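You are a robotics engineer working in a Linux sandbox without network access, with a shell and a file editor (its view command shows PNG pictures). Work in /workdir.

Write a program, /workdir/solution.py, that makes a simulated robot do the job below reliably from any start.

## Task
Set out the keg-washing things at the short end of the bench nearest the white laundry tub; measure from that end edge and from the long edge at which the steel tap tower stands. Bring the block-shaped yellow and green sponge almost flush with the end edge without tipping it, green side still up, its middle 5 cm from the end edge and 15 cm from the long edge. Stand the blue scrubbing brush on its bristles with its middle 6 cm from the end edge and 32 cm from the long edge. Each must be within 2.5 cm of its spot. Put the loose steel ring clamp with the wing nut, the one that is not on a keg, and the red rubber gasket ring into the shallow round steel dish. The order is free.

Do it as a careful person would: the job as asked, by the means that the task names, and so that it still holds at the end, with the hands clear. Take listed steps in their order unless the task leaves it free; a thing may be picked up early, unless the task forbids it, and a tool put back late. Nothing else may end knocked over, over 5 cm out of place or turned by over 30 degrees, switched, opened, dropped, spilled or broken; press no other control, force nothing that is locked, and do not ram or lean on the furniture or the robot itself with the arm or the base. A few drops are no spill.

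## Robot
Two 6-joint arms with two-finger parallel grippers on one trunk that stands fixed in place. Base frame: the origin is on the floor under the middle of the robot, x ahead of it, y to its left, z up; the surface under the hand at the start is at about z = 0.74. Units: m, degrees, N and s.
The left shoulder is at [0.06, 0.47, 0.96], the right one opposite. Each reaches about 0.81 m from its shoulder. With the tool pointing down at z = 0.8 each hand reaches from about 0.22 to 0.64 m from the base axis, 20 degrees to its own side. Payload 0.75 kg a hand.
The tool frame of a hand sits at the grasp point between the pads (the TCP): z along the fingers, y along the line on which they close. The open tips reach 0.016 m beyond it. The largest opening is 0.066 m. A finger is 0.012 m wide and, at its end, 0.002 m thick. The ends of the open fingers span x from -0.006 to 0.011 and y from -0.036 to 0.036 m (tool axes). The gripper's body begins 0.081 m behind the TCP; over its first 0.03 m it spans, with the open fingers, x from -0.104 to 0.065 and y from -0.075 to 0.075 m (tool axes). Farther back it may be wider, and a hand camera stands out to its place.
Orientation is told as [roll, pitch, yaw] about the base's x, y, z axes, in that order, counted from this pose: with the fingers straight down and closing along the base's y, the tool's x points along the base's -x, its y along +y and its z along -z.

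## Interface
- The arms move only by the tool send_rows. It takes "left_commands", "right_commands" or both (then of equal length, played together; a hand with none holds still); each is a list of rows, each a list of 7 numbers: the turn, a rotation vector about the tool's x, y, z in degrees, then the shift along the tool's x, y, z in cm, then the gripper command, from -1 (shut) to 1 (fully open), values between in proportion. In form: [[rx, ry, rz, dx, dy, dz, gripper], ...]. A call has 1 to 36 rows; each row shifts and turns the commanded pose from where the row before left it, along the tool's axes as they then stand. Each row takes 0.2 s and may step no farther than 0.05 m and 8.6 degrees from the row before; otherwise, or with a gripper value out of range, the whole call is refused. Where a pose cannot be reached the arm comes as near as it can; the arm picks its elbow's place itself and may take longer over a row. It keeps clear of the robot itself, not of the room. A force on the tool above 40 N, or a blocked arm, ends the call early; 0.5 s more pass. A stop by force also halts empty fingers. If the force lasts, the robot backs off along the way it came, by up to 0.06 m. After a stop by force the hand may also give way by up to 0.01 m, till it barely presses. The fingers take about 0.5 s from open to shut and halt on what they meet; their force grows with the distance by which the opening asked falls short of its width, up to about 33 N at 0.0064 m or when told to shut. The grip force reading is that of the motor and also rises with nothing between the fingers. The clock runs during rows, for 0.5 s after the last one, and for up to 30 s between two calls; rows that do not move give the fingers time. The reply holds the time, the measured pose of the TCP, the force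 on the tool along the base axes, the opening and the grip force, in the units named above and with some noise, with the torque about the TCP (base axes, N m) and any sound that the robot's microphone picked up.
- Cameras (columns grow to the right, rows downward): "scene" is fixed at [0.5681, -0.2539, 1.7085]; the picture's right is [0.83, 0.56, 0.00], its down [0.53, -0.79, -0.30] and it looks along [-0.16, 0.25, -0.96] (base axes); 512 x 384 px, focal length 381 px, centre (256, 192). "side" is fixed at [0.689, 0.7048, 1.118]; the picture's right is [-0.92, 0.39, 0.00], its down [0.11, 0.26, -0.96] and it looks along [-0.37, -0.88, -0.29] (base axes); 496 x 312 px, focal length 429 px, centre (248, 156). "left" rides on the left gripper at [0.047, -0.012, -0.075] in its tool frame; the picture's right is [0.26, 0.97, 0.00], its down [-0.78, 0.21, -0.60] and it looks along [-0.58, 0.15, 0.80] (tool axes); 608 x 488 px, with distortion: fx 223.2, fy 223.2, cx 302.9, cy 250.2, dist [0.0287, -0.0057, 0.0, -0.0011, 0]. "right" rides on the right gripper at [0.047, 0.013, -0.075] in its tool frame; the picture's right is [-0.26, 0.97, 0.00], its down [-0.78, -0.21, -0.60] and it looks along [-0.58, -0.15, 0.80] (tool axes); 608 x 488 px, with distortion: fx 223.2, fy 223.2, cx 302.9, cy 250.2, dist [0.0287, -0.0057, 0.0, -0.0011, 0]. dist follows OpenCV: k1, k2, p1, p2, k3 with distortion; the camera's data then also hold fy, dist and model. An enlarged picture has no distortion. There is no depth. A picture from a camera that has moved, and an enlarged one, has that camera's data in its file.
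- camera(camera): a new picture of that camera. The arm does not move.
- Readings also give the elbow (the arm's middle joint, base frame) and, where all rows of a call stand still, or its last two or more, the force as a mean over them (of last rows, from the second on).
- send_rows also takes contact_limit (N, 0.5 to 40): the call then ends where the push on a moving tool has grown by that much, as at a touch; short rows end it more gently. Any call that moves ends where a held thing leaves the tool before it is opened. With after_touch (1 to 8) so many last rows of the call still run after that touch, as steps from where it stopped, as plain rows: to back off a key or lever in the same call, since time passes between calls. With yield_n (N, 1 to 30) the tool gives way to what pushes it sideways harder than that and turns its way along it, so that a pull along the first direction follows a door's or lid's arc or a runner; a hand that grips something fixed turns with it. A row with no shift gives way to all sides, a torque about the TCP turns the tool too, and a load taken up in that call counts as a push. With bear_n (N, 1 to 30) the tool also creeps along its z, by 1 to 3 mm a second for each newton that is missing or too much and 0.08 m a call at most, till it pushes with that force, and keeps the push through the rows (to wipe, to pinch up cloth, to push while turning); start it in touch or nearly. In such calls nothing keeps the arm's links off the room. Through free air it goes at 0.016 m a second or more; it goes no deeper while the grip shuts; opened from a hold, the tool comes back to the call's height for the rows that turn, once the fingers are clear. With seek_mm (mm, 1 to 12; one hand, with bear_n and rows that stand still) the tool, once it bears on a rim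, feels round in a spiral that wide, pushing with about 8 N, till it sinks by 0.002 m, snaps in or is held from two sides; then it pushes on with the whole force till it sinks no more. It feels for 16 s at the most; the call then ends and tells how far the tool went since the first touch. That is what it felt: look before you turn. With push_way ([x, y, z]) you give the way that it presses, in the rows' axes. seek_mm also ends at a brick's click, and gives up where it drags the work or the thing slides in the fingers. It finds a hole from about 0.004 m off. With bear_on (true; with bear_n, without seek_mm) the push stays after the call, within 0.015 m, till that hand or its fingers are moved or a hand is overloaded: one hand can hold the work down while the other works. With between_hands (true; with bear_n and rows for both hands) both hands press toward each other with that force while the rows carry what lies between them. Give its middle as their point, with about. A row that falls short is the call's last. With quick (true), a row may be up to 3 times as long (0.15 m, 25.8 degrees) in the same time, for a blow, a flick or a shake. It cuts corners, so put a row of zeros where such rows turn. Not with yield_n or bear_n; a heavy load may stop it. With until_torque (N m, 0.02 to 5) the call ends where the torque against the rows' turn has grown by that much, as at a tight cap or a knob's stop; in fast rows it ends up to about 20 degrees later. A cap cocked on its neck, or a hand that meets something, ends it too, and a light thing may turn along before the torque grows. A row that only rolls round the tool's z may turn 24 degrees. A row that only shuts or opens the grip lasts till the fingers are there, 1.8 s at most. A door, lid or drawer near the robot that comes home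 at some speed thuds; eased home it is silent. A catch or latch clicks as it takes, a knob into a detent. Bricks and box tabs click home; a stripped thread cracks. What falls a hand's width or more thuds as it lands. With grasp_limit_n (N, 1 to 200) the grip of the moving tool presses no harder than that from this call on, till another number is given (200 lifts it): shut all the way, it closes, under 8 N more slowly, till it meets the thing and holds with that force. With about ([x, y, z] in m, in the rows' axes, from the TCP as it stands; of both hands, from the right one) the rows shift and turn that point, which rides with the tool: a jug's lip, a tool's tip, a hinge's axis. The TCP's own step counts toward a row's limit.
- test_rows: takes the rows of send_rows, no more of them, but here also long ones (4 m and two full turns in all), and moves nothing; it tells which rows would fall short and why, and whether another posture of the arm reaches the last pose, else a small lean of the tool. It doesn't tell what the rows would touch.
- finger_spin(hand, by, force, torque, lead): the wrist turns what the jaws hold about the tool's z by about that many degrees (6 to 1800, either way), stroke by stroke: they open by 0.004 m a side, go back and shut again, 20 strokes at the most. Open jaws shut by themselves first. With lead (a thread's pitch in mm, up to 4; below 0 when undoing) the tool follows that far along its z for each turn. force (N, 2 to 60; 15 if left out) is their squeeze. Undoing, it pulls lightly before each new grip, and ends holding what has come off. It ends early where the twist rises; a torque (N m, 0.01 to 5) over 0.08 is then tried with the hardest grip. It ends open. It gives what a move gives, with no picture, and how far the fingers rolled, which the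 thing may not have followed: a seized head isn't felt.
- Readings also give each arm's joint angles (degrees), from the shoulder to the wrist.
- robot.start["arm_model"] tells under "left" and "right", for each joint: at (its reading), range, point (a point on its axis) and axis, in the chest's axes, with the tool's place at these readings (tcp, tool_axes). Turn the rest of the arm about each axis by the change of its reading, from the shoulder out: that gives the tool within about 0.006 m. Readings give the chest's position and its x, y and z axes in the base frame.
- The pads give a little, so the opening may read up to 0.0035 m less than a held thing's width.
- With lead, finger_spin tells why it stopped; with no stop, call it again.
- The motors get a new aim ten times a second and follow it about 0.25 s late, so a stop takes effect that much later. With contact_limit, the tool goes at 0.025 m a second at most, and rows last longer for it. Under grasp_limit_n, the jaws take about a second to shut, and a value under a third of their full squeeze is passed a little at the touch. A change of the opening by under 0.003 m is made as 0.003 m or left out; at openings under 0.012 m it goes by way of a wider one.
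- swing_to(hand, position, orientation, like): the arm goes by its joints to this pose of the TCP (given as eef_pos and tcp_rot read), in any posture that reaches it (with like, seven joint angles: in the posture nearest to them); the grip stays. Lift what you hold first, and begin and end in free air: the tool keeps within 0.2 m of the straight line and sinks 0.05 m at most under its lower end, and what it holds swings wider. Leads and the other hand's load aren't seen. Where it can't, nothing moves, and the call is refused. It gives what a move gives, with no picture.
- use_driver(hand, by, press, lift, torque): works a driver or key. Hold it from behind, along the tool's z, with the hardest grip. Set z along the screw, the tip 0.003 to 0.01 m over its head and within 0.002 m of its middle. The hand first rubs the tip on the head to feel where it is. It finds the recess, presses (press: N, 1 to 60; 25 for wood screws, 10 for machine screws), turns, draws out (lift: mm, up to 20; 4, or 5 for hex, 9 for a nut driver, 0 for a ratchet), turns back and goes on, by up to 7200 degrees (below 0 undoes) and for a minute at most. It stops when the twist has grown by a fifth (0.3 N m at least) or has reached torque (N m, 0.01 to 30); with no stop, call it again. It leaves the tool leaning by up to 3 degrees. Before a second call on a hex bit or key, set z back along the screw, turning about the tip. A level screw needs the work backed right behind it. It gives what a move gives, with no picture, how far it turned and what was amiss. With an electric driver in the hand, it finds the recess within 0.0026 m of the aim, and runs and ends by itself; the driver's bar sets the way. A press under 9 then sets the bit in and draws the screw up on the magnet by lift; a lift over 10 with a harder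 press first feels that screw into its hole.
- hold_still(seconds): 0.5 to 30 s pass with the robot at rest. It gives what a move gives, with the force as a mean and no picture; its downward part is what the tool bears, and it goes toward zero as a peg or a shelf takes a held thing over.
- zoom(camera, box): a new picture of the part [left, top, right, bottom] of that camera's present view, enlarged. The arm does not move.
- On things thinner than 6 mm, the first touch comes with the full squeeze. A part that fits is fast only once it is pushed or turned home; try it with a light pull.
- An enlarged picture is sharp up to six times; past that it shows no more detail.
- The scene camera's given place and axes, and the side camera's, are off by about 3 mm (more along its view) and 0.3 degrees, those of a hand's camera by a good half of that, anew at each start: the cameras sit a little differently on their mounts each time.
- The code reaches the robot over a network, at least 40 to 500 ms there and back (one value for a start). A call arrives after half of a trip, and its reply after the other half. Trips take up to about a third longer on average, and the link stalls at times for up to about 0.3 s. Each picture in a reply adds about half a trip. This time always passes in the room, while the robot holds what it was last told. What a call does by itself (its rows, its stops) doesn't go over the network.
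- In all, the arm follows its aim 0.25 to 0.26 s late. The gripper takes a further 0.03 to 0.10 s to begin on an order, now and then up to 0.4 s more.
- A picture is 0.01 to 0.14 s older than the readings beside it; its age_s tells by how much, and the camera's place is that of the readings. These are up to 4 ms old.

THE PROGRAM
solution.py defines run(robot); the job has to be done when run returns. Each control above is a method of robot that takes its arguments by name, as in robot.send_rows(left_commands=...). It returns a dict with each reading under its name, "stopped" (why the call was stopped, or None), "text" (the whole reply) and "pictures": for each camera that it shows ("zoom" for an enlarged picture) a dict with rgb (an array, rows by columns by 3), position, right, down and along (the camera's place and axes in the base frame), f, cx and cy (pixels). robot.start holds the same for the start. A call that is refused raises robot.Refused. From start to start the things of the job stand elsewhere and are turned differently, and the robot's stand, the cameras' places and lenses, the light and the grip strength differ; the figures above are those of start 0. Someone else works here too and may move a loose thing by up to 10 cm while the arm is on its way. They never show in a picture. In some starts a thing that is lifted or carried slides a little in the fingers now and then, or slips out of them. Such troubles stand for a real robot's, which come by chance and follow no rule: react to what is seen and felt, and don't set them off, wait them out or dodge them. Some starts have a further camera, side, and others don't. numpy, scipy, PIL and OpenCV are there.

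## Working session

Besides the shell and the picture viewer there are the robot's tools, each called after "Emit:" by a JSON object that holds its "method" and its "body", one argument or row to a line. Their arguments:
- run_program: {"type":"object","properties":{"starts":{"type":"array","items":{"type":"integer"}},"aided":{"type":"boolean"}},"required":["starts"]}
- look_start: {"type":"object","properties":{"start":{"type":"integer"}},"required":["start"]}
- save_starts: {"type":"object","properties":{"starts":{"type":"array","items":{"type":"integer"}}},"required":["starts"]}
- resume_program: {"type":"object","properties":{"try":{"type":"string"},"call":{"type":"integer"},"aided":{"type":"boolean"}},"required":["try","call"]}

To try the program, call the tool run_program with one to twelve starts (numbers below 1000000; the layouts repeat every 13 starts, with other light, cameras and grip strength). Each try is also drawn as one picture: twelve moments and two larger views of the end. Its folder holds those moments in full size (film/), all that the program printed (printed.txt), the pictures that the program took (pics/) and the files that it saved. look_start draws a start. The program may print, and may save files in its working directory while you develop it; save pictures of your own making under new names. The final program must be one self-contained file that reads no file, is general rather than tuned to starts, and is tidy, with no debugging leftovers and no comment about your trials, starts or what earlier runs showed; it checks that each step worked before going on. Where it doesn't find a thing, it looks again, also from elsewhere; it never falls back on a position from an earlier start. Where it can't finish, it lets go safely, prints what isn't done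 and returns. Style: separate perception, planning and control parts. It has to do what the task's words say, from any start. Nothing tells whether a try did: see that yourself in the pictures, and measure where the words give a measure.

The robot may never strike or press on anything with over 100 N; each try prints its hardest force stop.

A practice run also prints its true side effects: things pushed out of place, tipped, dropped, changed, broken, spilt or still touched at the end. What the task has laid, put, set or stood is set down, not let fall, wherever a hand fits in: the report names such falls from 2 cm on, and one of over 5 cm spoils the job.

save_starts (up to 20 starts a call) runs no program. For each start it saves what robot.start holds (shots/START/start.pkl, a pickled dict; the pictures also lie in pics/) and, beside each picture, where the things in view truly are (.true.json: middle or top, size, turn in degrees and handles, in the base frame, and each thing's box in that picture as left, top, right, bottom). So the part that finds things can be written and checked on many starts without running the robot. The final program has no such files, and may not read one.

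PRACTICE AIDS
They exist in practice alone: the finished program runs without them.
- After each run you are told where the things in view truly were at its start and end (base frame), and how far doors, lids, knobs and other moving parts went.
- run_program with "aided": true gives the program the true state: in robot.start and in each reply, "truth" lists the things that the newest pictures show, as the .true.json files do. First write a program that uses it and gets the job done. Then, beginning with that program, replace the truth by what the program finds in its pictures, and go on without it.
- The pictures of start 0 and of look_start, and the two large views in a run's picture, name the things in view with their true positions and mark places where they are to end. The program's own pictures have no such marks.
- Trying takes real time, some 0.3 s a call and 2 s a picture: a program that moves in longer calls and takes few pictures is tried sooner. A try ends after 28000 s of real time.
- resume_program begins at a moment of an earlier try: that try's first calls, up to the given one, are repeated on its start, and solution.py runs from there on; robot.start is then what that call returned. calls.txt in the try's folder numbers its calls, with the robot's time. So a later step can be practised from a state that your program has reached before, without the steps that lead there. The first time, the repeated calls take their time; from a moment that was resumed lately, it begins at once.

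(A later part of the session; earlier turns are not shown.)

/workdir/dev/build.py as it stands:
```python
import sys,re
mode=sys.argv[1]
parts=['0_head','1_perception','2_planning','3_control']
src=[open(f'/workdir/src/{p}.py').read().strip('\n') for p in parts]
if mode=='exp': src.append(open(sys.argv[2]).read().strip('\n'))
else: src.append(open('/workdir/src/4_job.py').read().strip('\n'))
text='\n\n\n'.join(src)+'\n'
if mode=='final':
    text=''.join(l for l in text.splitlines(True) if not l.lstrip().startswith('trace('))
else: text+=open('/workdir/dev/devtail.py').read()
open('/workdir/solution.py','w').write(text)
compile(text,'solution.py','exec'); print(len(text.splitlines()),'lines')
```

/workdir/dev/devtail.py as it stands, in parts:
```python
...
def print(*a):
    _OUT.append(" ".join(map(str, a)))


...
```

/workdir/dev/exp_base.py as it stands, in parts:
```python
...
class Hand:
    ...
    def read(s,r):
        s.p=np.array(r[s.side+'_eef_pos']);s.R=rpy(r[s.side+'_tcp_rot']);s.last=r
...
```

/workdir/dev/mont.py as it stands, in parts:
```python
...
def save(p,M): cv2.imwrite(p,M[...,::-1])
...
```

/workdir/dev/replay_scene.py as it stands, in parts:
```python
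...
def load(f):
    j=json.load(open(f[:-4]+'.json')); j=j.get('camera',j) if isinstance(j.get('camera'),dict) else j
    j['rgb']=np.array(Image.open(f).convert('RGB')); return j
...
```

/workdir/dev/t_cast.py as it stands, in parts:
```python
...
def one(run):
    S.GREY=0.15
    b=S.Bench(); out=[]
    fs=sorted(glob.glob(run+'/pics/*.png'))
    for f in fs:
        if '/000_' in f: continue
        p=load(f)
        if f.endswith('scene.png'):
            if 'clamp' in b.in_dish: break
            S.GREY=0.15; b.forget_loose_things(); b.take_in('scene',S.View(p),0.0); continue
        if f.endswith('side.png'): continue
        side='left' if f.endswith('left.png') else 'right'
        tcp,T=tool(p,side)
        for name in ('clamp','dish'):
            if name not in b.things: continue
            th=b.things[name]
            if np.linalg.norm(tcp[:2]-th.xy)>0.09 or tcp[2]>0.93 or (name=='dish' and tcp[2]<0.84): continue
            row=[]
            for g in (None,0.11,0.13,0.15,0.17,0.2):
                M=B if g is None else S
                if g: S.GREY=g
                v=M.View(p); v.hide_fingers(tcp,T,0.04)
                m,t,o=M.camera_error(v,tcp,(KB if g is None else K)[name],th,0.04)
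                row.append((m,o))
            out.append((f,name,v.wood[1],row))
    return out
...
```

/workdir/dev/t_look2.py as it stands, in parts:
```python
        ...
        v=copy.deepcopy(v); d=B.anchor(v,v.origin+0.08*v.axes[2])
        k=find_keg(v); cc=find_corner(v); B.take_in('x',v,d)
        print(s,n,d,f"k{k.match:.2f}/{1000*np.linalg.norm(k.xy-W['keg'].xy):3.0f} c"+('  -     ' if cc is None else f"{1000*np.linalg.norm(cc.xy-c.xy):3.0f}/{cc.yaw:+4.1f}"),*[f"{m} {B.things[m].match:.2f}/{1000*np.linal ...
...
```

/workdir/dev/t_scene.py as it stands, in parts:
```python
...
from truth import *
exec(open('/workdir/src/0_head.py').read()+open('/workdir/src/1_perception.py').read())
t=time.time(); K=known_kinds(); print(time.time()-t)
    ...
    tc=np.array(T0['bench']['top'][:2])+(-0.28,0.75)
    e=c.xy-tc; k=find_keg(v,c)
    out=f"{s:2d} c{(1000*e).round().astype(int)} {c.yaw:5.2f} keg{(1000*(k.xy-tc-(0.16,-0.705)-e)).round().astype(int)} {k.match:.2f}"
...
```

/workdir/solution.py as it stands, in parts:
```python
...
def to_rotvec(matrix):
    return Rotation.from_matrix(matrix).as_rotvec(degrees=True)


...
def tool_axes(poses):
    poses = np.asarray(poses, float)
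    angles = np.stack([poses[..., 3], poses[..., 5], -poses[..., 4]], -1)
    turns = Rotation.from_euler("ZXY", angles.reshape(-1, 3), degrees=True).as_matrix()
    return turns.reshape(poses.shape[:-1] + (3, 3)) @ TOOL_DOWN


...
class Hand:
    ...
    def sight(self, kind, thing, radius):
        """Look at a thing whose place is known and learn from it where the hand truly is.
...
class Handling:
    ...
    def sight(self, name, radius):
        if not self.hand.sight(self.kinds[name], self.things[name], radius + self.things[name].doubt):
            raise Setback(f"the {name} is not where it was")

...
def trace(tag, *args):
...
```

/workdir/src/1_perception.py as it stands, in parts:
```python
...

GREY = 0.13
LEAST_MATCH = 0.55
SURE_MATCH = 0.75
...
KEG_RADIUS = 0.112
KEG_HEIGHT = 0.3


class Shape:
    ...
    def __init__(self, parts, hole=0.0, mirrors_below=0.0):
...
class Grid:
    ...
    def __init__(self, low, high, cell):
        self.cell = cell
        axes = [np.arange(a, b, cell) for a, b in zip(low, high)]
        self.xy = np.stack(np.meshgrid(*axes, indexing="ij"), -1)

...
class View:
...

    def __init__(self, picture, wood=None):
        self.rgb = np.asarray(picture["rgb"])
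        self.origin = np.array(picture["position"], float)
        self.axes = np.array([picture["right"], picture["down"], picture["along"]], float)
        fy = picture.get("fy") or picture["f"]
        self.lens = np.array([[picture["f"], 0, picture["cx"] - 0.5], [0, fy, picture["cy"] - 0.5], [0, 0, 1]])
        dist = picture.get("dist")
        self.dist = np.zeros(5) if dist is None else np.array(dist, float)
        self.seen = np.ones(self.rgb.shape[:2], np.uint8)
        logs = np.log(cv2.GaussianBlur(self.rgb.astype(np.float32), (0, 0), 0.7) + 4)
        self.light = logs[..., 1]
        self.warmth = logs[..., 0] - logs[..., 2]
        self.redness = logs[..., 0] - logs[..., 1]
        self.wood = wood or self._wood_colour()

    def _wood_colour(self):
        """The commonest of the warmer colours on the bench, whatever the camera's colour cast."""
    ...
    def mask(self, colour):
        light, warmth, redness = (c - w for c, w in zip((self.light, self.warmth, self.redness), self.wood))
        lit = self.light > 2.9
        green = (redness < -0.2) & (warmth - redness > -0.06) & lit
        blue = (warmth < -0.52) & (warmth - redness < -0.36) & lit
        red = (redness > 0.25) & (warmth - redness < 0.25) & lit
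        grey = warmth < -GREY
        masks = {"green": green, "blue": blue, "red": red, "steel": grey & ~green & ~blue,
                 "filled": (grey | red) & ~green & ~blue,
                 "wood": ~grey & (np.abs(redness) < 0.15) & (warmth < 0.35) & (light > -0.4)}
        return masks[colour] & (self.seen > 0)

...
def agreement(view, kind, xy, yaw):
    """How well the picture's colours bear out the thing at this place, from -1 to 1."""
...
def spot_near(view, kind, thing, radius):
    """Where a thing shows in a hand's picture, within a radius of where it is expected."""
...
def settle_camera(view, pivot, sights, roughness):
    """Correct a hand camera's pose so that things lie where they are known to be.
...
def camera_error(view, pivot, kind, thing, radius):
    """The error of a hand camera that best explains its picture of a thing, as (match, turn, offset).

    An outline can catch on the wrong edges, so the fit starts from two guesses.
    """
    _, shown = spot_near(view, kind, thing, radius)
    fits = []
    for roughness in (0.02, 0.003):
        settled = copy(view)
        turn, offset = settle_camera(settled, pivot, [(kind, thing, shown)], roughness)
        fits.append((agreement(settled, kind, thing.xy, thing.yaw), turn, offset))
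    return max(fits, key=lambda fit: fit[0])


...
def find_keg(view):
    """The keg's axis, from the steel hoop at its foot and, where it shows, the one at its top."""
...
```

View /tmp/m.png

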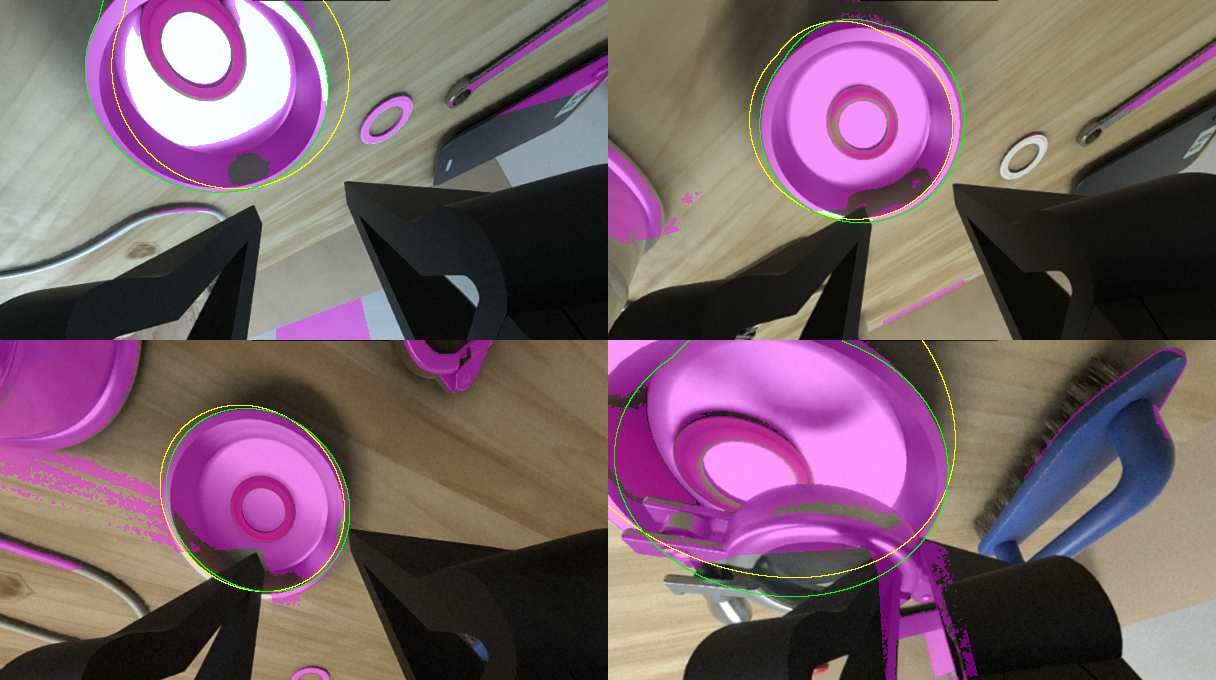

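```bash
cd /workdir; python - <<'EOF'
p='src/1_perception.py'; s=open(p).read()
s=s.replace("GREY = 0.13\n","")
s=s.replace("grey = warmth < -GREY","grey = (warmth < -self.greyness) | (self.light > BLOWN_OUT)")
s=s.replace("KEG_HEIGHT = 0.3\n","KEG_HEIGHT = 0.3\nBLOWN_OUT = np.log(245)\n")
s=s.replace("def __init__(self, picture, wood=None):","def __init__(self, picture):")
s=s.replace("        self.wood = wood or self._wood_colour()\n","        self.wood = self._wood_colour()\n        self.greyness = 0.14   # by how much steel is colder in colour than wood, at the least\n")
old=s[s.index("    An outline can catch on the wrong edges"):s.index("    return max(fits, key=lambda fit: fit[0])")]
new='''    An outline can catch on the wrong edges, so the fit is tried from two guesses and on two borders.
    """
    _, shown = spot_near(view, kind, thing, radius)
    fits = []
    for roughness, greyness in product((0.02, 0.003), (0.12, 0.16)):
        settled = copy(view)
        settled.greyness = greyness
        turn, offset = settle_camera(settled, pivot, [(kind, thing, shown)], roughness)
        fits.append((agreement(settled, kind, thing.xy, thing.yaw), turn, offset))
'''
s=s.replace(old,new)
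open(p,'w').write(s)
p='dev/t_cast.py'; s=open(p).read()
s=s.replace("(None,0.11,0.13,0.15,0.17,0.2)","(None,0.14)")
open(p,'w').write(s)
p='dev/t_scene.py'; s=open(p).read()
s=s.replace("find_keg(v,c)","find_keg(v)").replace("exec(open('/workdir/src/0_head.py').read()+open('/workdir/src/1_perception.py').read())","exec(open('/workdir/src/0_head.py').read()+open('/workdir/src/1_perception.py').read())")
open(p,'w').write(s)
EOF
python dev/build.py dev; time python dev/t_cast.py > /tmp/cast.txt; python - <<'EOF'
import pickle,numpy as np
res=pickle.load(open('/tmp/cast.pkl','rb'))
for name in ('clamp','dish'):
    M=np.array([[m for m,o in r[3]] for r in res if r[1]==name]); print(name,len(M)); print(np.quantile(M,[0,.05,.1,.25,.5],axis=0).round(2))
for f,n,w,(a,b) in res:
    d=1000*np.linalg.norm(a[1]-b[1])
    if d>2.5 or b[0]<0.76: print(f[5:],n,'%.2f  %.2f %.2f d=%.1f'%(w,a[0],b[0],d))
EOF
python dev/t_scene.py
```

```text
1614 lines
clamp 58
[[0.22 0.23]
 [0.51 0.71]
 [0.56 0.81]
 [0.79 0.86]
 [0.85 0.89]]
dish 58
[[0.58 0.6 ]
 [0.73 0.8 ]
 [0.76 0.85]
 [0.84 0.91]
 [0.94 0.95]]
019_start131/pics/065_right.png clamp 0.36  0.81 0.88 d=5.9
019_start132/pics/009_right.png dish 0.32  1.00 1.00 d=2.7
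019_start133/pics/069_right.png clamp 0.30  0.87 0.91 d=3.3
019_start135/pics/073_right.png clamp 0.30  0.87 0.92 d=4.4
020_start136/pics/082_right.png dish 0.24  0.93 0.97 d=3.2
020_start136/pics/116_right.png dish 0.25  0.69 0.69 d=4.5
020_start137/pics/095_right.png clamp 0.39  0.72 0.84 d=4.8
020_start139/pics/067_right.png dish 0.32  0.84 0.86 d=4.4
020_start141/pics/072_right.png dish 0.35  0.94 0.95 d=2.8
021_start2001/pics/066_right.png clamp 0.29  0.83 0.86 d=2.7
021_start3003/pics/068_right.png clamp 0.18  0.81 0.80 d=3.5
021_start3003/pics/077_right.png clamp 0.24  0.88 0.89 d=3.8
021_start4005/pics/011_right.png clamp 0.24  0.22 0.23 d=0.6
021_start4005/pics/066_right.png dish 0.22  0.91 0.92 d=3.0
021_start5007/pics/101_right.png dish 0.30  0.58 0.60 d=10.4
025_start10010/pics/070_right.png clamp 0.34  0.69 0.73 d=2.0
025_start20021/pics/011_right.png clamp 0.27  0.30 0.29 d=0.9
025_start20021/pics/042_right.png clamp 0.27  0.56 0.60 d=1.5
025_start20021/pics/101_right.png clamp 0.31  0.83 0.93 d=4.0
025_start30032/pics/009_right.png dish 0.28  1.00 1.00 d=2.7
025_start40043/pics/071_right.png dish 0.44  0.76 0.69 d=6.1
025_start50054/pics/009_right.png dish 0.07  0.77 1.00 d=12.1
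025_start50054/pics/066_right.png dish 0.08  0.76 0.95 d=13.4
025_start50054/pics/068_right.png clamp 0.10  0.55 0.91 d=13.0
025_start50054/pics/076_right.png dish 0.03  0.77 0.91 d=17.3
025_start50054/pics/078_right.png clamp 0.10  0.53 0.91 d=14.6
025_start50054/pics/085_right.png dish 0.07  0.73 0.95 d=13.4
025_start50054/pics/087_right.png clamp 0.10  0.57 0.94 d=18.4
025_start50054/pics/093_right.png dish 0.10  0.90 1.00 d=3.5
025_start50054/pics/096_right.png clamp 0.07  0.50 0.89 d=11.4
025_start50054/pics/102_right.png dish 0.08  0.68 0.94 d=13.3
025_start50054/pics/105_right.png clamp 0.10  0.58 0.95 d=10.6
025_start50054/pics/108_right.png clamp 0.09  0.63 0.92 d=8.8
025_start50054/pics/115_right.png dish 0.08  0.77 0.95 d=15.2
025_start50054/pics/118_right.png clamp 0.10  0.51 0.92 d=17.5
0.9022092819213867
 0 c[6 1]  0.00 keg[-3 -2] 0.81 |sp [0 2] -1 0.99 |br [1 0] 0 1.00 |cl [ 3 -2] -1 0.91 |ga [0 0] 0 1.00 |di [ 1 -1] 0 0.99 1.0s
 1 c[-1  0]  0.25 keg[1 3] 0.86 |sp [-1  2] 0 0.99 |br [0 2] 0 1.00 |cl [ 5 -1] -2 0.67 |ga [1 1] 0 1.00 |di [1 2] 0 1.00 1.0s
 2 c[10 -5]  0.00 keg[-4  5] 0.81 |sp [-1  2] 1 0.98 |br [-3  2] -0 0.99 |cl [1 2] -3 0.76 |ga [-2  3] 0 1.00 |di [-3  3] 0 1.00 0.9s
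 3 c[3 2]  0.50 keg[0 9] 0.91 |sp [-2  4] -1 0.98 |br [-2  4] 0 1.00 |cl [4 8] -7 0.63 |ga [1 5] 0 1.00 |di [0 8] 0 1.00 0.9s
 4 c[10 -5]  0.00 keg[-1  2] 1.24 |sp [-1  2] 1 0.99 |br [-2  2] 0 1.00 |cl [-2  1] 0 0.92 |ga [-1  2] 0 1.00 |di [-2  2] 0 0.99 0.9s
 5 c[ 0 -7]  0.00 keg[0 1] 0.76 |sp [-2  1] -0 0.99 |br [-3  2] 0 1.00 |cl [3 0] 1 0.95 |ga [-2  1] 0 1.00 |di [-1  1] 0 0.91 0.9s
 6 c[ 4 -3]  0.00 keg[-4  3] 1.22 |sp [-1  3] -3 0.98 |br [-1  2] 0 1.00 |cl [-1  0] 0 0.92 |ga [-1  3] 0 1.00 |di [-2  2] 0 1.00 1.0s
 7 c[-2  1]  0.00 keg[2 2] 0.72 |sp [-1  2] 1 0.99 |br [-1  1] 0 1.00 |cl [ 2 -1] 1 0.92 |ga [-1  1] 0 1.00 |di [0 1] 0 1.00 1.0s
 8 c[-2  3]  0.00 keg[-1  2] 1.12 |sp [-2  1] 1 0.98 |br [-2  1] 0 1.00 |cl [5 0] 1 0.76 |ga [0 1] 0 0.75 |di [-1  2] 0 1.00 1.0s
 9 c[ 8 -9]  0.00 keg[-1  5] 0.78 |sp [-4  3] 0 0.98 |br [-3  3] 0 1.00 |cl [-3  2] 1 0.93 |ga [-2  3] 0 1.00 |di [-2  5] 0 0.99 1.0s
10 c[-1 -4]  0.25 keg[1 2] 1.07 |sp [-4  1] 1 0.93 |br [-2  2] 0 1.00 |cl [5 0] -1 0.89 |ga [-1  1] 0 1.00 |di [-1  3] 0 1.00 1.0s
11 c[ 2 -1]  0.00 keg[-2  7] 0.86 |sp [-2  2] 0 0.99 |br [-4  2] 0 1.00 |cl [0 6] 2 0.85 |ga [-2  4] 0 0.98 |di [-4  5] 0 0.99 0.9s
12 c[-2  3]  0.00 keg[-1 -3] 0.91 |sp [0 1] -1 0.99 |br [1 0] -0 1.00 |cl [ 5 -1] 1 0.91 |ga [1 0] 0 1.00 |di [ 1 -2] 0 0.87 1.0s
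13 c[-2 -3]  0.00 keg[ 2 -1] 0.99 |sp [-1  2] 0 0.99 |br [1 1] 0 1.00 |cl [ 4 -3] 1 0.91 |ga [ 1 -1] 0 1.00 |di [4 0] 0 0.90 1.0s
14 c[ 8 -7]  0.00 keg[1 1] 0.58 |sp [-2  0] -7 0.58 |br [-4  3] 0 0.99 |cl [3 1] 2 0.89 |ga [-2  2] 0 1.00 |di [-2  1] 0 0.94 1.1s
15 c[0 3]  0.00 keg[-3  0] 0.45 |sp [-1  1] -0 1.00 |br [-2  1] -0 1.00 |cl [3 0] -0 0.89 |ga [-1  1] 0 0.92 |di [-1  1] 0 1.00 1.0s
16 c[ 2 -3]  0.00 keg[-2  2] 0.85 |sp [-1  3] -1 0.98 |br [0 2] -0 0.99 |cl [2 2] 0 0.81 |ga [0 2] 0 0.99 |di [2 0] 0 0.82 1.0s
17 c[  6 -11]  0.00 keg[-3  5] 1.20 |sp [-4  3] -0 0.98 |br [-4  2] 0 1.00 |cl [-3  3] 1 0.92 |ga [-3  3] 0 1.00 |di [-4  4] 0 1.00 1.0s
18 c[ 6 -3]  0.00 keg[-6  0] 0.88 |sp [-2  3] -0 0.99 |br [-2  2] -0 1.00 |cl [2 1] 1 0.88 |ga [-1  3] 0 0.95 |di [-2  3] 0 0.99 1.0s
19 c[-2  3]  0.00 keg[-1  0] 0.91 |sp [-2  2] -0 0.99 |br [-1  2] -0 1.00 |cl [-1 -3] 0 0.82 |ga [-1  1] 0 1.00 |di [-2  5] 0 0.82 1.0s
20 c[ 2 -5]  0.00 keg[-5  2] 0.65 |sp [-3  3] 0 0.99 |br [-2  2] 0 1.00 |cl [-1  0] 2 0.93 |ga [-3  3] 0 1.00 |di [-2  3] 0 0.99 1.0s
21 c[0 1]  0.00 keg[0 4] 1.06 |sp [-3  3] -1 0.96 |br [-2  2] 0 1.00 |cl [3 2] -2 0.79 |ga [-1  3] 0 0.78 |di [-2  4] 0 1.00 1.0s
22 c[ 0 -1]  0.00 keg[-2  3] 0.77 |sp [-1  3] 0 1.00 |br [-2  3] -0 1.00 |cl [-2  0] 0 0.95 |ga [-2  3] 0 1.00 |di [-3 -1] 0 0.80 1.0s
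23 c[ 2 -9]  0.00 keg[-2  7] 0.99 |sp [-2  3] -0 0.99 |br [-5  3] 0 0.99 |cl [2 4] 1 0.87 |ga [-2  4] 0 1.00 |di [-4  5] 0 1.00 1.0s
24 c[0 1]  0.00 keg[0 2] 0.78 |sp [-2  2] 0 0.98 |br [-1  1] -0 1.00 |cl [2 3] 1 0.90 |ga [-1  1] 0 1.00 |di [0 2] 0 0.99 1.1s
25 c[ 4 -1]  0.00 keg[-4  4] 1.19 |sp [-3  3] -1 0.98 |br [-2  1] 0 1.00 |cl [2 2] -0 0.86 |ga [-2  3] 0 1.00 |di [-3  3] 0 1.00 1.1s
26 c[10 -1]  0.00 keg[-1  6] 0.80 |sp [-5  4] -0 0.98 |br [-5  3] 0 1.00 |cl [1 4] -0 0.88 |ga [-4  5] 0 1.00 |di [-5  5] 0 1.00 1.0s
27 c[  0 -13]  0.00 keg[-3  7] 0.72 |sp [-3  4] -1 0.98 |br [-3  3] 0 0.99 |cl [1 2] -1 0.62 |ga [-3  4] 0 1.00 |di [-3  5] 0 1.00 1.0s
28 c[0 2]  0.25 keg[0 1] 0.92 |sp [-1  2] -0 0.99 |br [-1  2] -0 1.00 |cl [4 2] 0 0.89 |ga [0 1] 0 1.00 |di [0 2] 0 0.97 1.1s
29 c[ 4 -5]  0.00 keg[-1  4] 0.81 |sp [-1  4] -2 0.98 |br [-2  3] 0 0.99 |cl [3 5] 3 0.83 |ga [-1  3] 0 1.00 |di [2 1] 0 0.55 1.1s
30 c[  2 -11]  0.00 keg[-2  8] 1.11 |sp [-2  5] 1 0.96 |br [-3  3] 0 0.99 |cl [-2  5] 1 0.90 |ga [-1  5] 0 0.99 |di [-4  5] 0 0.95 0.9s
31 c[ 3 -3]  0.50 keg[3 6] 0.83 |sp [-1  4] 0 1.00 |br [-2  5] 0 1.00 |cl [5 3] 1 0.92 |ga [0 3] 0 0.99 |di [0 6] 0 0.99 0.9s
32 c[3 0] -0.50 keg[-6  0] 1.31 |sp [-4  1] -0 0.98 |br [-4 -2] -0 1.00 |cl [-4 -2] -1 0.83 |ga [-4  0] 0 1.00 |di [-6  0] 0 1.00 0.9s
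33 c[ 2 -8]  0.25 keg[-2  5] 0.76 |sp [-3  4] 0 0.99 |br [-3  3] 0 1.00 |cl [2 3] 1 0.95 |ga [-2  5] 0 1.00 |di [-3  5] 0 1.00 1.0s
34 c[-4 -5]  0.00 keg[ 1 -2] 0.95 |sp [-3  2] 1 0.99 |br [-2  2] 1 0.99 |cl [ 4 -3] 1 0.89 |ga [-1  0] 0 1.00 |di [1 0] 0 0.90 1.0s
35 c[-2  1]  0.00 keg[0 1] 0.67 |sp [-2  1] 0 0.99 |br [-3  2] -0 0.99 |cl [-3 -2] -0 0.95 |ga [-2  1] 0 1.00 |di [-4 -3] 0 0.82 1.0s
36 c[0 5]  0.00 keg[-3 -1] 0.78 |sp [-2  3] 1 0.99 |br [-1  2] 1 0.97 |cl [2 1] 3 0.94 |ga [-2  2] 0 1.00 |di [-2 -2] 0 0.72 1.0s
37 c[-1  0]  0.50 keg[4 6] 0.70 |sp [-1  5] -6 0.89 |br [-3  4] 0 0.99 |cl [3 7] -2 0.89 |ga [1 4] 0 1.00 |di [-1  3] 0 0.89 1.0s
38 c[4 1]  0.00 keg[179 302] 0.30 |sp [-1  3] 0 0.99 |br [-1  1] -0 1.00 |cl [2 2] -0 0.93 |ga [-1  2] 0 0.84 |di [-191   78] 0 0.33 1.0s
39 c[ 2 -3]  0.00 keg[-2 -1] 0.76 |sp [-1  2] -0 1.00 |br [0 1] 0 1.00 |cl [ 4 -3] 0 0.88 |ga [0 0] 0 1.00 |di [2 0] 0 0.98 1.1s
real	1m28.577s
user	2m41.109s
sys	0m1.047s
```

```bash
cd /workdir; sed -n 1,52p runs/025_start30032/calls.txt | cut -c1-200 | tr '\n' ';'; echo; sed -n 1,62p runs/025_start20021/calls.txt | cut -c1-200 | tr '\n' ';'; ls runs/025_start30032/film runs/025_start20021/pics; cat runs/025_start20021/printed.txt
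```

```text
1 2.1 s send_rows;2 4.8 s send_rows;3 6.1 s send_rows;4 8.8 s send_rows;5 9.0 s camera;6 16.9 s send_rows;7 17.1 s camera;8 20.0 s send_rows;9 20.2 s camera;10 22.0 s send_rows;11 23.7 s send_rows;12 23.9 s camera;13 25.3 s send_rows;14 26.8 s send_rows;15 28.0 s send_rows;16 29.3 s send_rows;17 30.6 s send_rows;18 31.9 s send_rows;19 33.2 s send_rows;20 34.5 s send_rows;21 35.8 s send_rows;22 36.9 s send_rows;23 38.6 s send_rows;24 40.3 s send_rows;25 42.0 s send_rows;26 43.7 s send_rows;27 45.4 s send_rows;28 47.0 s send_rows;29 48.7 s send_rows;30 50.4 s send_rows;31 52.2 s send_rows;32 53.9 s send_rows;33 55.7 s send_rows;34 57.0 s send_rows;35 57.1 s camera;36 59.0 s send_rows;37 60.5 s send_rows;38 61.9 s send_rows;39 66.4 s send_rows;40 66.6 s camera;41 72.9 s send_rows;42 73.0 s camera;43 76.7 s send_rows;44 76.9 s camera;45 78.9 s send_rows;46 80.5 s send_rows;47 82.2 s send_rows;48 82.4 s camera;49 83.9 s send_rows;50 85.4 s send_rows;51 86.7 s send_rows;52 88.0 s send_rows;
1 2.2 s send_rows;2 5.8 s send_rows;3 7.2 s send_rows;4 9.6 s send_rows;5 9.9 s camera;6 17.9 s send_rows;7 18.4 s camera;8 21.1 s send_rows;9 21.6 s camera;10 23.7 s send_rows;11 25.7 s send_rows;12 26.1 s camera;13 27.9 s send_rows;14 29.6 s send_rows;15 31.1 s send_rows;16 32.8 s send_rows;17 34.3 s send_rows;18 35.8 s send_rows;19 37.4 s send_rows;20 39.0 s send_rows;21 40.4 s send_rows;22 41.8 s send_rows;23 43.7 s send_rows;24 46.0 s send_rows;25 48.1 s send_rows;26 49.8 s send_rows;27 51.7 s send_rows;28 55.3 s send_rows;29 55.7 s camera;30 63.7 s send_rows;31 64.0 s camera;32 66.7 s send_rows;33 67.2 s camera;34 69.3 s send_rows;35 71.2 s send_rows;36 71.6 s camera;37 73.4 s send_rows;38 75.1 s send_rows;39 76.7 s send_rows;40 78.3 s send_rows;41 79.9 s send_rows;42 81.5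 s send_rows;43 83.0 s send_rows;44 84.6 s send_rows;45 85.9 s send_rows;46 87.3 s send_rows;47 89.2 s send_rows;48 91.1 s send_rows;49 93.1 s send_rows;50 95.0 s send_rows;51 96.9 s send_rows;52 98.8 s send_rows;53 100.8 s send_rows;54 102.7 s send_rows;55 104.2 s send_rows;56 104.6 s camera;57 106.3 s send_rows;58 108.2 s send_rows;59 109.7 s send_rows;60 111.2 s send_rows;61 112.7 s send_rows;62 114.3 s send_rows;runs/025_start20021/pics:
000_left.json
000_left.png
000_right.json
000_right.png
000_scene.json
000_scene.png
000_side.json
000_side.png
006_scene.json
006_scene.png
009_right.json
009_right.png
011_right.json
011_right.png
015_right.json
015_right.png
037_scene.json
037_scene.png
040_right.json
040_right.png
042_right.json
042_right.png
046_right.json
046_right.png
072_right.json
072_right.png
092_scene.json
092_scene.png
095_right.json
095_right.png
097_right.json
097_right.png
101_right.json
101_right.png
129_right.json
129_right.png
152_scene.json
152_scene.png
154_left.json
154_left.png
158_left.json
158_left.png
190_scene.json
190_scene.png
192_left.json
192_left.png
196_left.json
196_left.png
215_scene.json
215_scene.png

runs/025_start30032/film:
00_0s.png
01_17s.png
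02_39s.png
03_54s.png
04_67s.png
05_84s.png
06_108s.png
07_127s.png
08_147s.png
09_174s.png
10_215s.png
11_232s.png
gasket: the right hand lost what it held
all done
```

```bash
cd /workdir; python - <<'EOF'
from PIL import Image
import numpy as np
r='runs/025_start30032/'
a=[np.array(Image.open(r+f).convert('RGB').resize((608,488))) for f in ('pics/015_right.png','pics/044_right.png','film/02_39s.png','film/03_54s.png')]
Image.fromarray(np.vstack([np.hstack(a[:2]),np.hstack(a[2:])])).save('/tmp/m.png')
EOF
cat runs/025_start30032/pics/044_right.json
```

```text
{"position": [0.4864, -0.1043, 0.8675], "right": [-0.2227, 0.9745, 0.03], "down": [0.3152, 0.0428, 0.948], "along": [0.9225, 0.2206, -0.3167], "f": 223.2, "cx": 302.9, "cy": 250.2, "fy": 223.2, "dist": [0.0287, -0.0057, 0.0, -0.0011, 0], "model": "radial", "age_s": 0.1}
```

View /tmp/m.png

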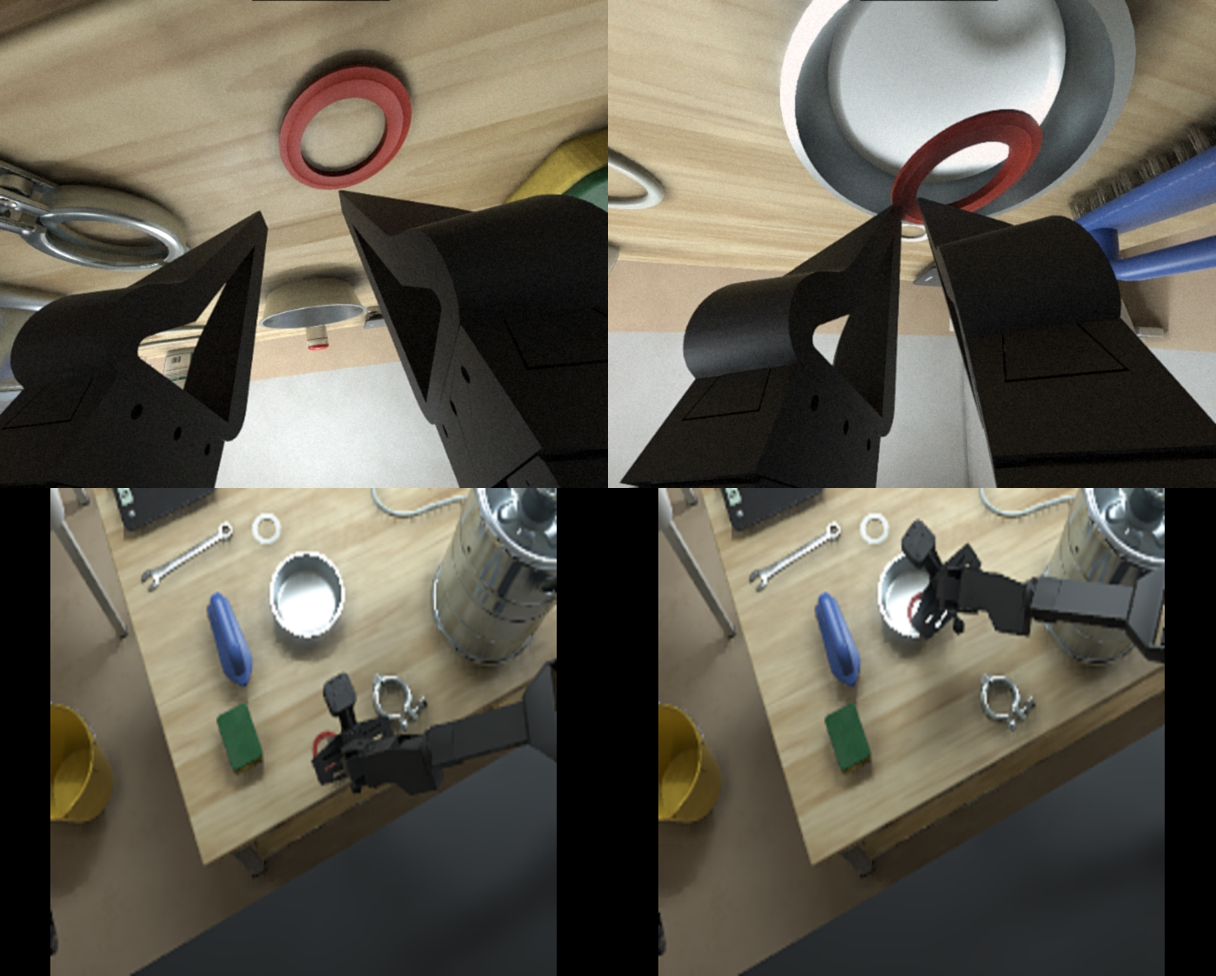

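```bash
cd /workdir; grep -l "lost what" runs/*/printed.txt; ls runs | wc -l; grep -h -E "^.*(MOVE|touch|reach|below|grip)" runs/020_start13[67]/trace.txt | head -40; cat dev/devtail.py; cat dev/showlog.py
```

```text
runs/009_start8/printed.txt
runs/025_start20021/printed.txt
runs/025_start30032/printed.txt
52
  MOVE gasket right [357. -70.] [-15.  20.   0.] [ 545. -209.] [-20.  32. -10.] 2.2
  MOVE gasket right [305. -62.] [ 0. 20.  0.] [ 545. -209.] [-20.  32. -10.] 2.3
  touch 4
  grip gasket 0.0095
  below 0.34 [0. 0.]
  reach -2
  MOVE clamp right [ 299. -206.] [99. 10.  0.] [ 568. -169.] [-32.  32.  10.] 5.4
  touch 2
  grip clamp 0.0101
  below 0.35 [-2.  2.]
  reach -2
  MOVE brush left [621. 129.] [-0. 45.  0.] [586. 229.] [-0. 45.  0.] 4.0
  reach None
  grip brush 0.0229
  touch 3
  MOVE sponge left [304. 190.] [-180.   -5.    0.] [352. 191.] [-180.   -5.    0.] 0.3
  reach None
  MOVE sponge left [416. 123.] [-90.  -5.   0.] [423. 193.] [-90.  -5.   0.] 0.3
  reach None
  MOVE gasket right [ 409. -130.] [ 0. 26.  0.] [589. -84.] [ 25.  38. -10.] 3.7
  touch 2
  grip gasket 0.0089
  below 0.39 [0. 0.]
  reach None
  MOVE clamp right [ 433. -227.] [-84.  38.   0.] [581. -33.] [25. 38. 10.] 9.1
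  touch 2
  grip clamp 0.0099
  below 0.26 [0. 0.]
  reach None
  MOVE brush left [522. 121.] [ 0. 20. -5.] [606. 230.] [ 0. 20. -5.] 0.5
  reach None
  grip brush 0.0224
  touch 0
  MOVE sponge right [450. -37.] [-89. -25.  10.] [449.  -4.] [-90. -25.  10.] 0.8
  reach None
  MOVE sponge left [451. -28.] [-90.  25.  10.] [427. 182.] [-90.  25.  10.] 4.7
  reach None


# ---- development only ----
import pickle as _pickle, time as _time
_LOG = []
_HANDS = {}
_VERBOSE = False
np.set_printoptions(precision=3, suppress=True, linewidth=200)


def trace(tag, *args):
    if tag == "sight":
        name, turn, offset, match, thing = args
        name = dict(green='sponge', blue='brush', steel='clamp', red='gasket', filled='dish')[name]
        print(f"  sight {name} turn={turn.round(1)} off={(1000*offset).round(1)} match={match:.2f}")
        _LOG.append(("sight", name, turn, offset, thing.xy, thing.yaw))
    else:
        print(" ", tag, *args)


class _Spy:
    def __init__(self, robot):
        self._robot = robot
        self.start = robot.start
        self.Refused = robot.Refused
        self.count = 0
        _LOG.append(("start", robot.start))

    def __getattr__(self, name):
        method = getattr(self._robot, name)

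        def call(**kw):
            reply = method(**kw)
            self.count += 1
            side = "left" if "left_commands" in kw else "right" if "right_commands" in kw else kw.get("hand") or kw.get("camera")
            h = _HANDS.get(side)
            state = h and dict(aim=h.aim.copy(), aim_axes=h.aim_axes.copy(), pose=h.pose.copy(), turn=h.turn.copy(), offset=h.offset.copy(), opening=h.opening)
            _LOG.append((name, self.count, side, kw, reply, state))
            return reply
        return call


_hand_init = Hand.__init__


def _spy_init(self, robot, side):
    _hand_init(self, robot, side)
    _HANDS[side] = self


Hand.__init__ = _spy_init
_run = run


def run(robot):
    try:
        _run(_Spy(robot))
    finally:
        _pickle.dump(_LOG, open("log.pkl", "wb"))


import builtins as _b
_OUT = []


def print(*a):
    _OUT.append(" ".join(map(str, a)))


_run2 = run


def run(robot):
    try:
        _run2(robot)
    finally:
        open("trace.txt", "w").write("\n".join(_OUT) + "\n")
        _b.print(" | ".join(l[:70] for l in _OUT if not l.startswith(" ")))
import sys,pickle,numpy as np
from scipy.spatial.transform import Rotation as Rot
np.set_printoptions(precision=3,suppress=True,linewidth=200)
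L=pickle.load(open(sys.argv[1]+'/log.pkl','rb'))
a,b=(int(sys.argv[2]),int(sys.argv[3])) if len(sys.argv)>3 else (0,10**6)
for e in L:
    if e[0] in('start','sight'): continue
    name,n,side,kw,r,st=e
    if not a<=n<=b: continue
    if name in('camera','zoom'): print(n,name,side); continue
    if st is None: print(n,name,kw); continue
    p=np.array(r[side+'_eef_pos'])
    rows=len(kw.get(side+'_commands',[]))
    print(f"{n} {side[0]} t{r['clock']:.0f} r{rows} want={st['pose'][:3]}{st['pose'][3:].round().astype(int)} err={(1000*(p+st['offset']-st['pose'][:3])).round().astype(int)} lead={(1000*(st['aim']-p)).round().astype(int)} F={np.round(r[side+'_ft_force']).astype(int)} w={1000*r[side+'_width']:.1f} g={r[side+'_grip_force']:.0f}",(r['stopped'] or '')[:150].split('\n')[0])
```

```bash
cd /workdir; cat > dev/t_carry.py <<'EOF'
import sys,glob,pickle,re,numpy as np
sys.path.insert(0,'.')
import solution as S
from scipy.spatial.transform import Rotation as R
for d in sorted(glob.glob('runs/01[79]*')+glob.glob('runs/02*')):
    try: L=pickle.load(open(d+'/log.pkl','rb')); tr=open(d+'/trace.txt').read()
    except Exception: continue
    moves=re.findall(r'MOVE (gasket|clamp) (\w+) (\[.*?\]) (\[.*?\]) (\[.*?\]) (\[.*?\]) \S+\n(?:  sight.*\n)*  touch (\S+)\n  grip \w+ \S+\n  below.*\n  reach (\S+)',tr)
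    seg=[];cur=None
    for e in L:
        if e[0]=='send_rows':
            _,n,side,kw,r,st=e; w=r[side+'_width']
            if st['opening']==0 and w<0.015:
                if cur is None: cur=[]; seg.append(cur)
                p=np.array(r[side+'_eef_pos'])+st['offset']
                A=st['turn']@R.from_euler('xyz',r[side+'_tcp_rot'],degrees=True).as_matrix()@S.TOOL_DOWN
                a=S.to_rotvec(A@S.tool_axes(st['pose']).T)
                cur.append((1000*(p[2]-st['pose'][2]),np.hypot(*a[:2]),r['clock'],p[2]))
            else: cur=None
        if e[0]=='camera' and cur is not None: cur.append(None)
    for m,s in zip(moves,seg):
        if None not in s: continue
        k=s.index(None); s=np.array(s[1:k])
        print(d[5:],m[0][:2],'lean',m[3],m[5],'touch',m[6],'reach',m[7],'dz',s[:,0].round().astype(int).tolist(),'tilt %.1f'%s[-3:,1].max())
EOF
python dev/t_carry.py
```

```text
017_start108 ga lean [-15.  26.   0.] [-20.  38.  10.] touch 4 reach None dz [0, -1, -1, -1, 1, 1, -4, 0, 1, -3, 2] tilt 0.7
017_start108 cl lean [-1. 26.  0.] [-20.  38.  10.] touch 3 reach -2 dz [3, -3, 0, 0, -1, -1, -3, -1, -3, -5, -7] tilt 1.3
017_start112 ga lean [-15.  26.   0.] [-30.  32. -10.] touch 7 reach None dz [-6, 2, -1, 0, -1, 0, 0, 0, -1] tilt 0.8
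017_start112 cl lean [-61.  38.   0.] [-30.  38.  10.] touch 7 reach None dz [-14, -1, -2, -3, -3, -2, -1, -2, -1, -2, 0, 1, 0] tilt 0.4
017_start114 ga lean [ 0. 20.  0.] [  2.  44. -10.] touch 2 reach -1 dz [1, 0, -1, 0, -1, -1, 0, -1, -2, -1] tilt 0.9
017_start114 cl lean [-44.  32.   0.] [13. 44. 10.] touch -1 reach -2 dz [1, -3, -1, -1, -1, -2, -1, -1, -1, -2, 0] tilt 0.8
017_start116 ga lean [ 0. 20.  0.] [ -6.  38. -10.] touch 7 reach None dz [-1, 0, 0, -1, 1, -1, -1, -1] tilt 0.9
017_start116 cl lean [-27.  32.   0.] [-6. 44. 10.] touch 7 reach 0 dz [3, 1, -3, -2, -1, -2, -4, -3, -1, -1] tilt 1.0
019_start130 ga lean [ 0. 20.  0.] [ 5. 32. 10.] touch 1 reach None dz [6, 1, -1, -2, -1, 1, -3, -2, 0, -1] tilt 0.7
019_start130 cl lean [-17.  20.   0.] [41. 32.  0.] touch 0 reach 1 dz [-2, 0, -2, -1, -1, -1, -3, 0, -1, 0, -1, -2, 0] tilt 0.5
019_start131 ga lean [ 0. 20.  0.] [ 23.  32. -10.] touch 7 reach None dz [1, 0, 0, -1, -1, -2, 0, -5, -3] tilt 1.0
019_start131 cl lean [132.  26.   0.] [ 11.  38. -10.] touch 4 reach None dz [-4, 1, 3, -3, -3, -1, -4, 0, -3, -2, -2, -2] tilt 0.9
019_start132 ga lean [ 0. 26.  0.] [ 25.  32. -10.] touch 4 reach None dz [0, 2, 1, 2, -1, 1, -1, -1, 0, -1, 3] tilt 0.5
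019_start132 cl lean [-34.  26.   0.] [25. 32. 10.] touch 4 reach None dz [0, 1, -4, 0, -2, -3, -1, -3, -5, -5] tilt 1.0
019_start133 ga lean [ 0. 10.  0.] [ 2. 10.  0.] touch 1 reach None dz [2, 3, 0, 1, -1, -2, 1, -2, -1, -2] tilt 0.7
019_start133 cl lean [-5. 10.  0.] [26.  0.  0.] touch 4 reach None dz [-2, 0, 0, -1, 0, -2, -1, 0, 0] tilt 0.9
019_start135 ga lean [15. 20.  0.] [ 25.  38. -10.] touch 2 reach None dz [0, 1, 1, -2, -2, 1, 0, -2, -1, -1, -2, -1, 0] tilt 0.9
019_start135 cl lean [126.  20.   0.] [ 13.  38. -10.] touch 1 reach 5 dz [-3, 2, -1, -1, -1, -6, -3, -2, -1] tilt 0.9
020_start136 ga lean [ 0. 20.  0.] [-20.  32. -10.] touch 4 reach -2 dz [0, 0, -1, 0, 1, -4, 0, 1, -1, -2, -1] tilt 0.7
020_start136 cl lean [99. 10.  0.] [-32.  32.  10.] touch 2 reach -2 dz [0, 0, -2, 0, -2, -1, 0, 1, -2, 0, -2, -2] tilt 1.0
020_start137 ga lean [ 0. 26.  0.] [ 25.  38. -10.] touch 2 reach None dz [4, 0, -3, 0, 1, -1, -1, -2, -2, -1] tilt 0.7
020_start137 cl lean [-84.  38.   0.] [25. 38. 10.] touch 2 reach None dz [-1, -2, -2, -4, 1, -2, 1, -8, -2, -4, -4] tilt 1.1
020_start139 ga lean [-15.  26.   0.] [-14.  32.  10.] touch 4 reach None dz [2, 1, 0, 0, 3, -2, 0, -1, -1, 0, -1, 0] tilt 0.6
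020_start139 cl lean [98. 20.  0.] [-14.  26.  10.] touch 4 reach None dz [-3, 0, 1, -4, 0, -1, 0, -1, -2, -5, -4] tilt 1.1
020_start141 ga lean [ 0. 26.  0.] [-2. 32. 10.] touch 1 reach None dz [4, -1, -2, 0, -1, 0, -1, -2, -1, 0, -1] tilt 0.8
020_start141 cl lean [-71.  26.   0.] [ -2.  26. -10.] touch -1 reach None dz [-4, -2, 0, -2, -2, -8, -1, -5, -5, -5, 0] tilt 1.3
020_start38 ga lean [ 0. 20.  0.] [ -6.  38. -10.] touch 4 reach None dz [-2, 0, 2, 1, -1, 0, -3, -2] tilt 0.7
020_start38 cl lean [-28.  32.   0.] [-6. 44. 10.] touch 6 reach 1 dz [-1, -1, -2, -1, -1, -3, -1, -2, -6, -5] tilt 1.1
022_start3003 ga lean [ 0. 20.  0.] [ 6. 32. 10.] touch 3 reach None dz [4, 0, -2, -1, 0, -1, 0, -1, -4] tilt 0.9
022_start3003 cl lean [-66.  38.   0.] [18. 32. 10.] touch 0 reach None dz [3, -1, -1, 0, -1, -1, -1, -1, -1, -1, 0, -5, 2, -6, -1] tilt 1.2
```

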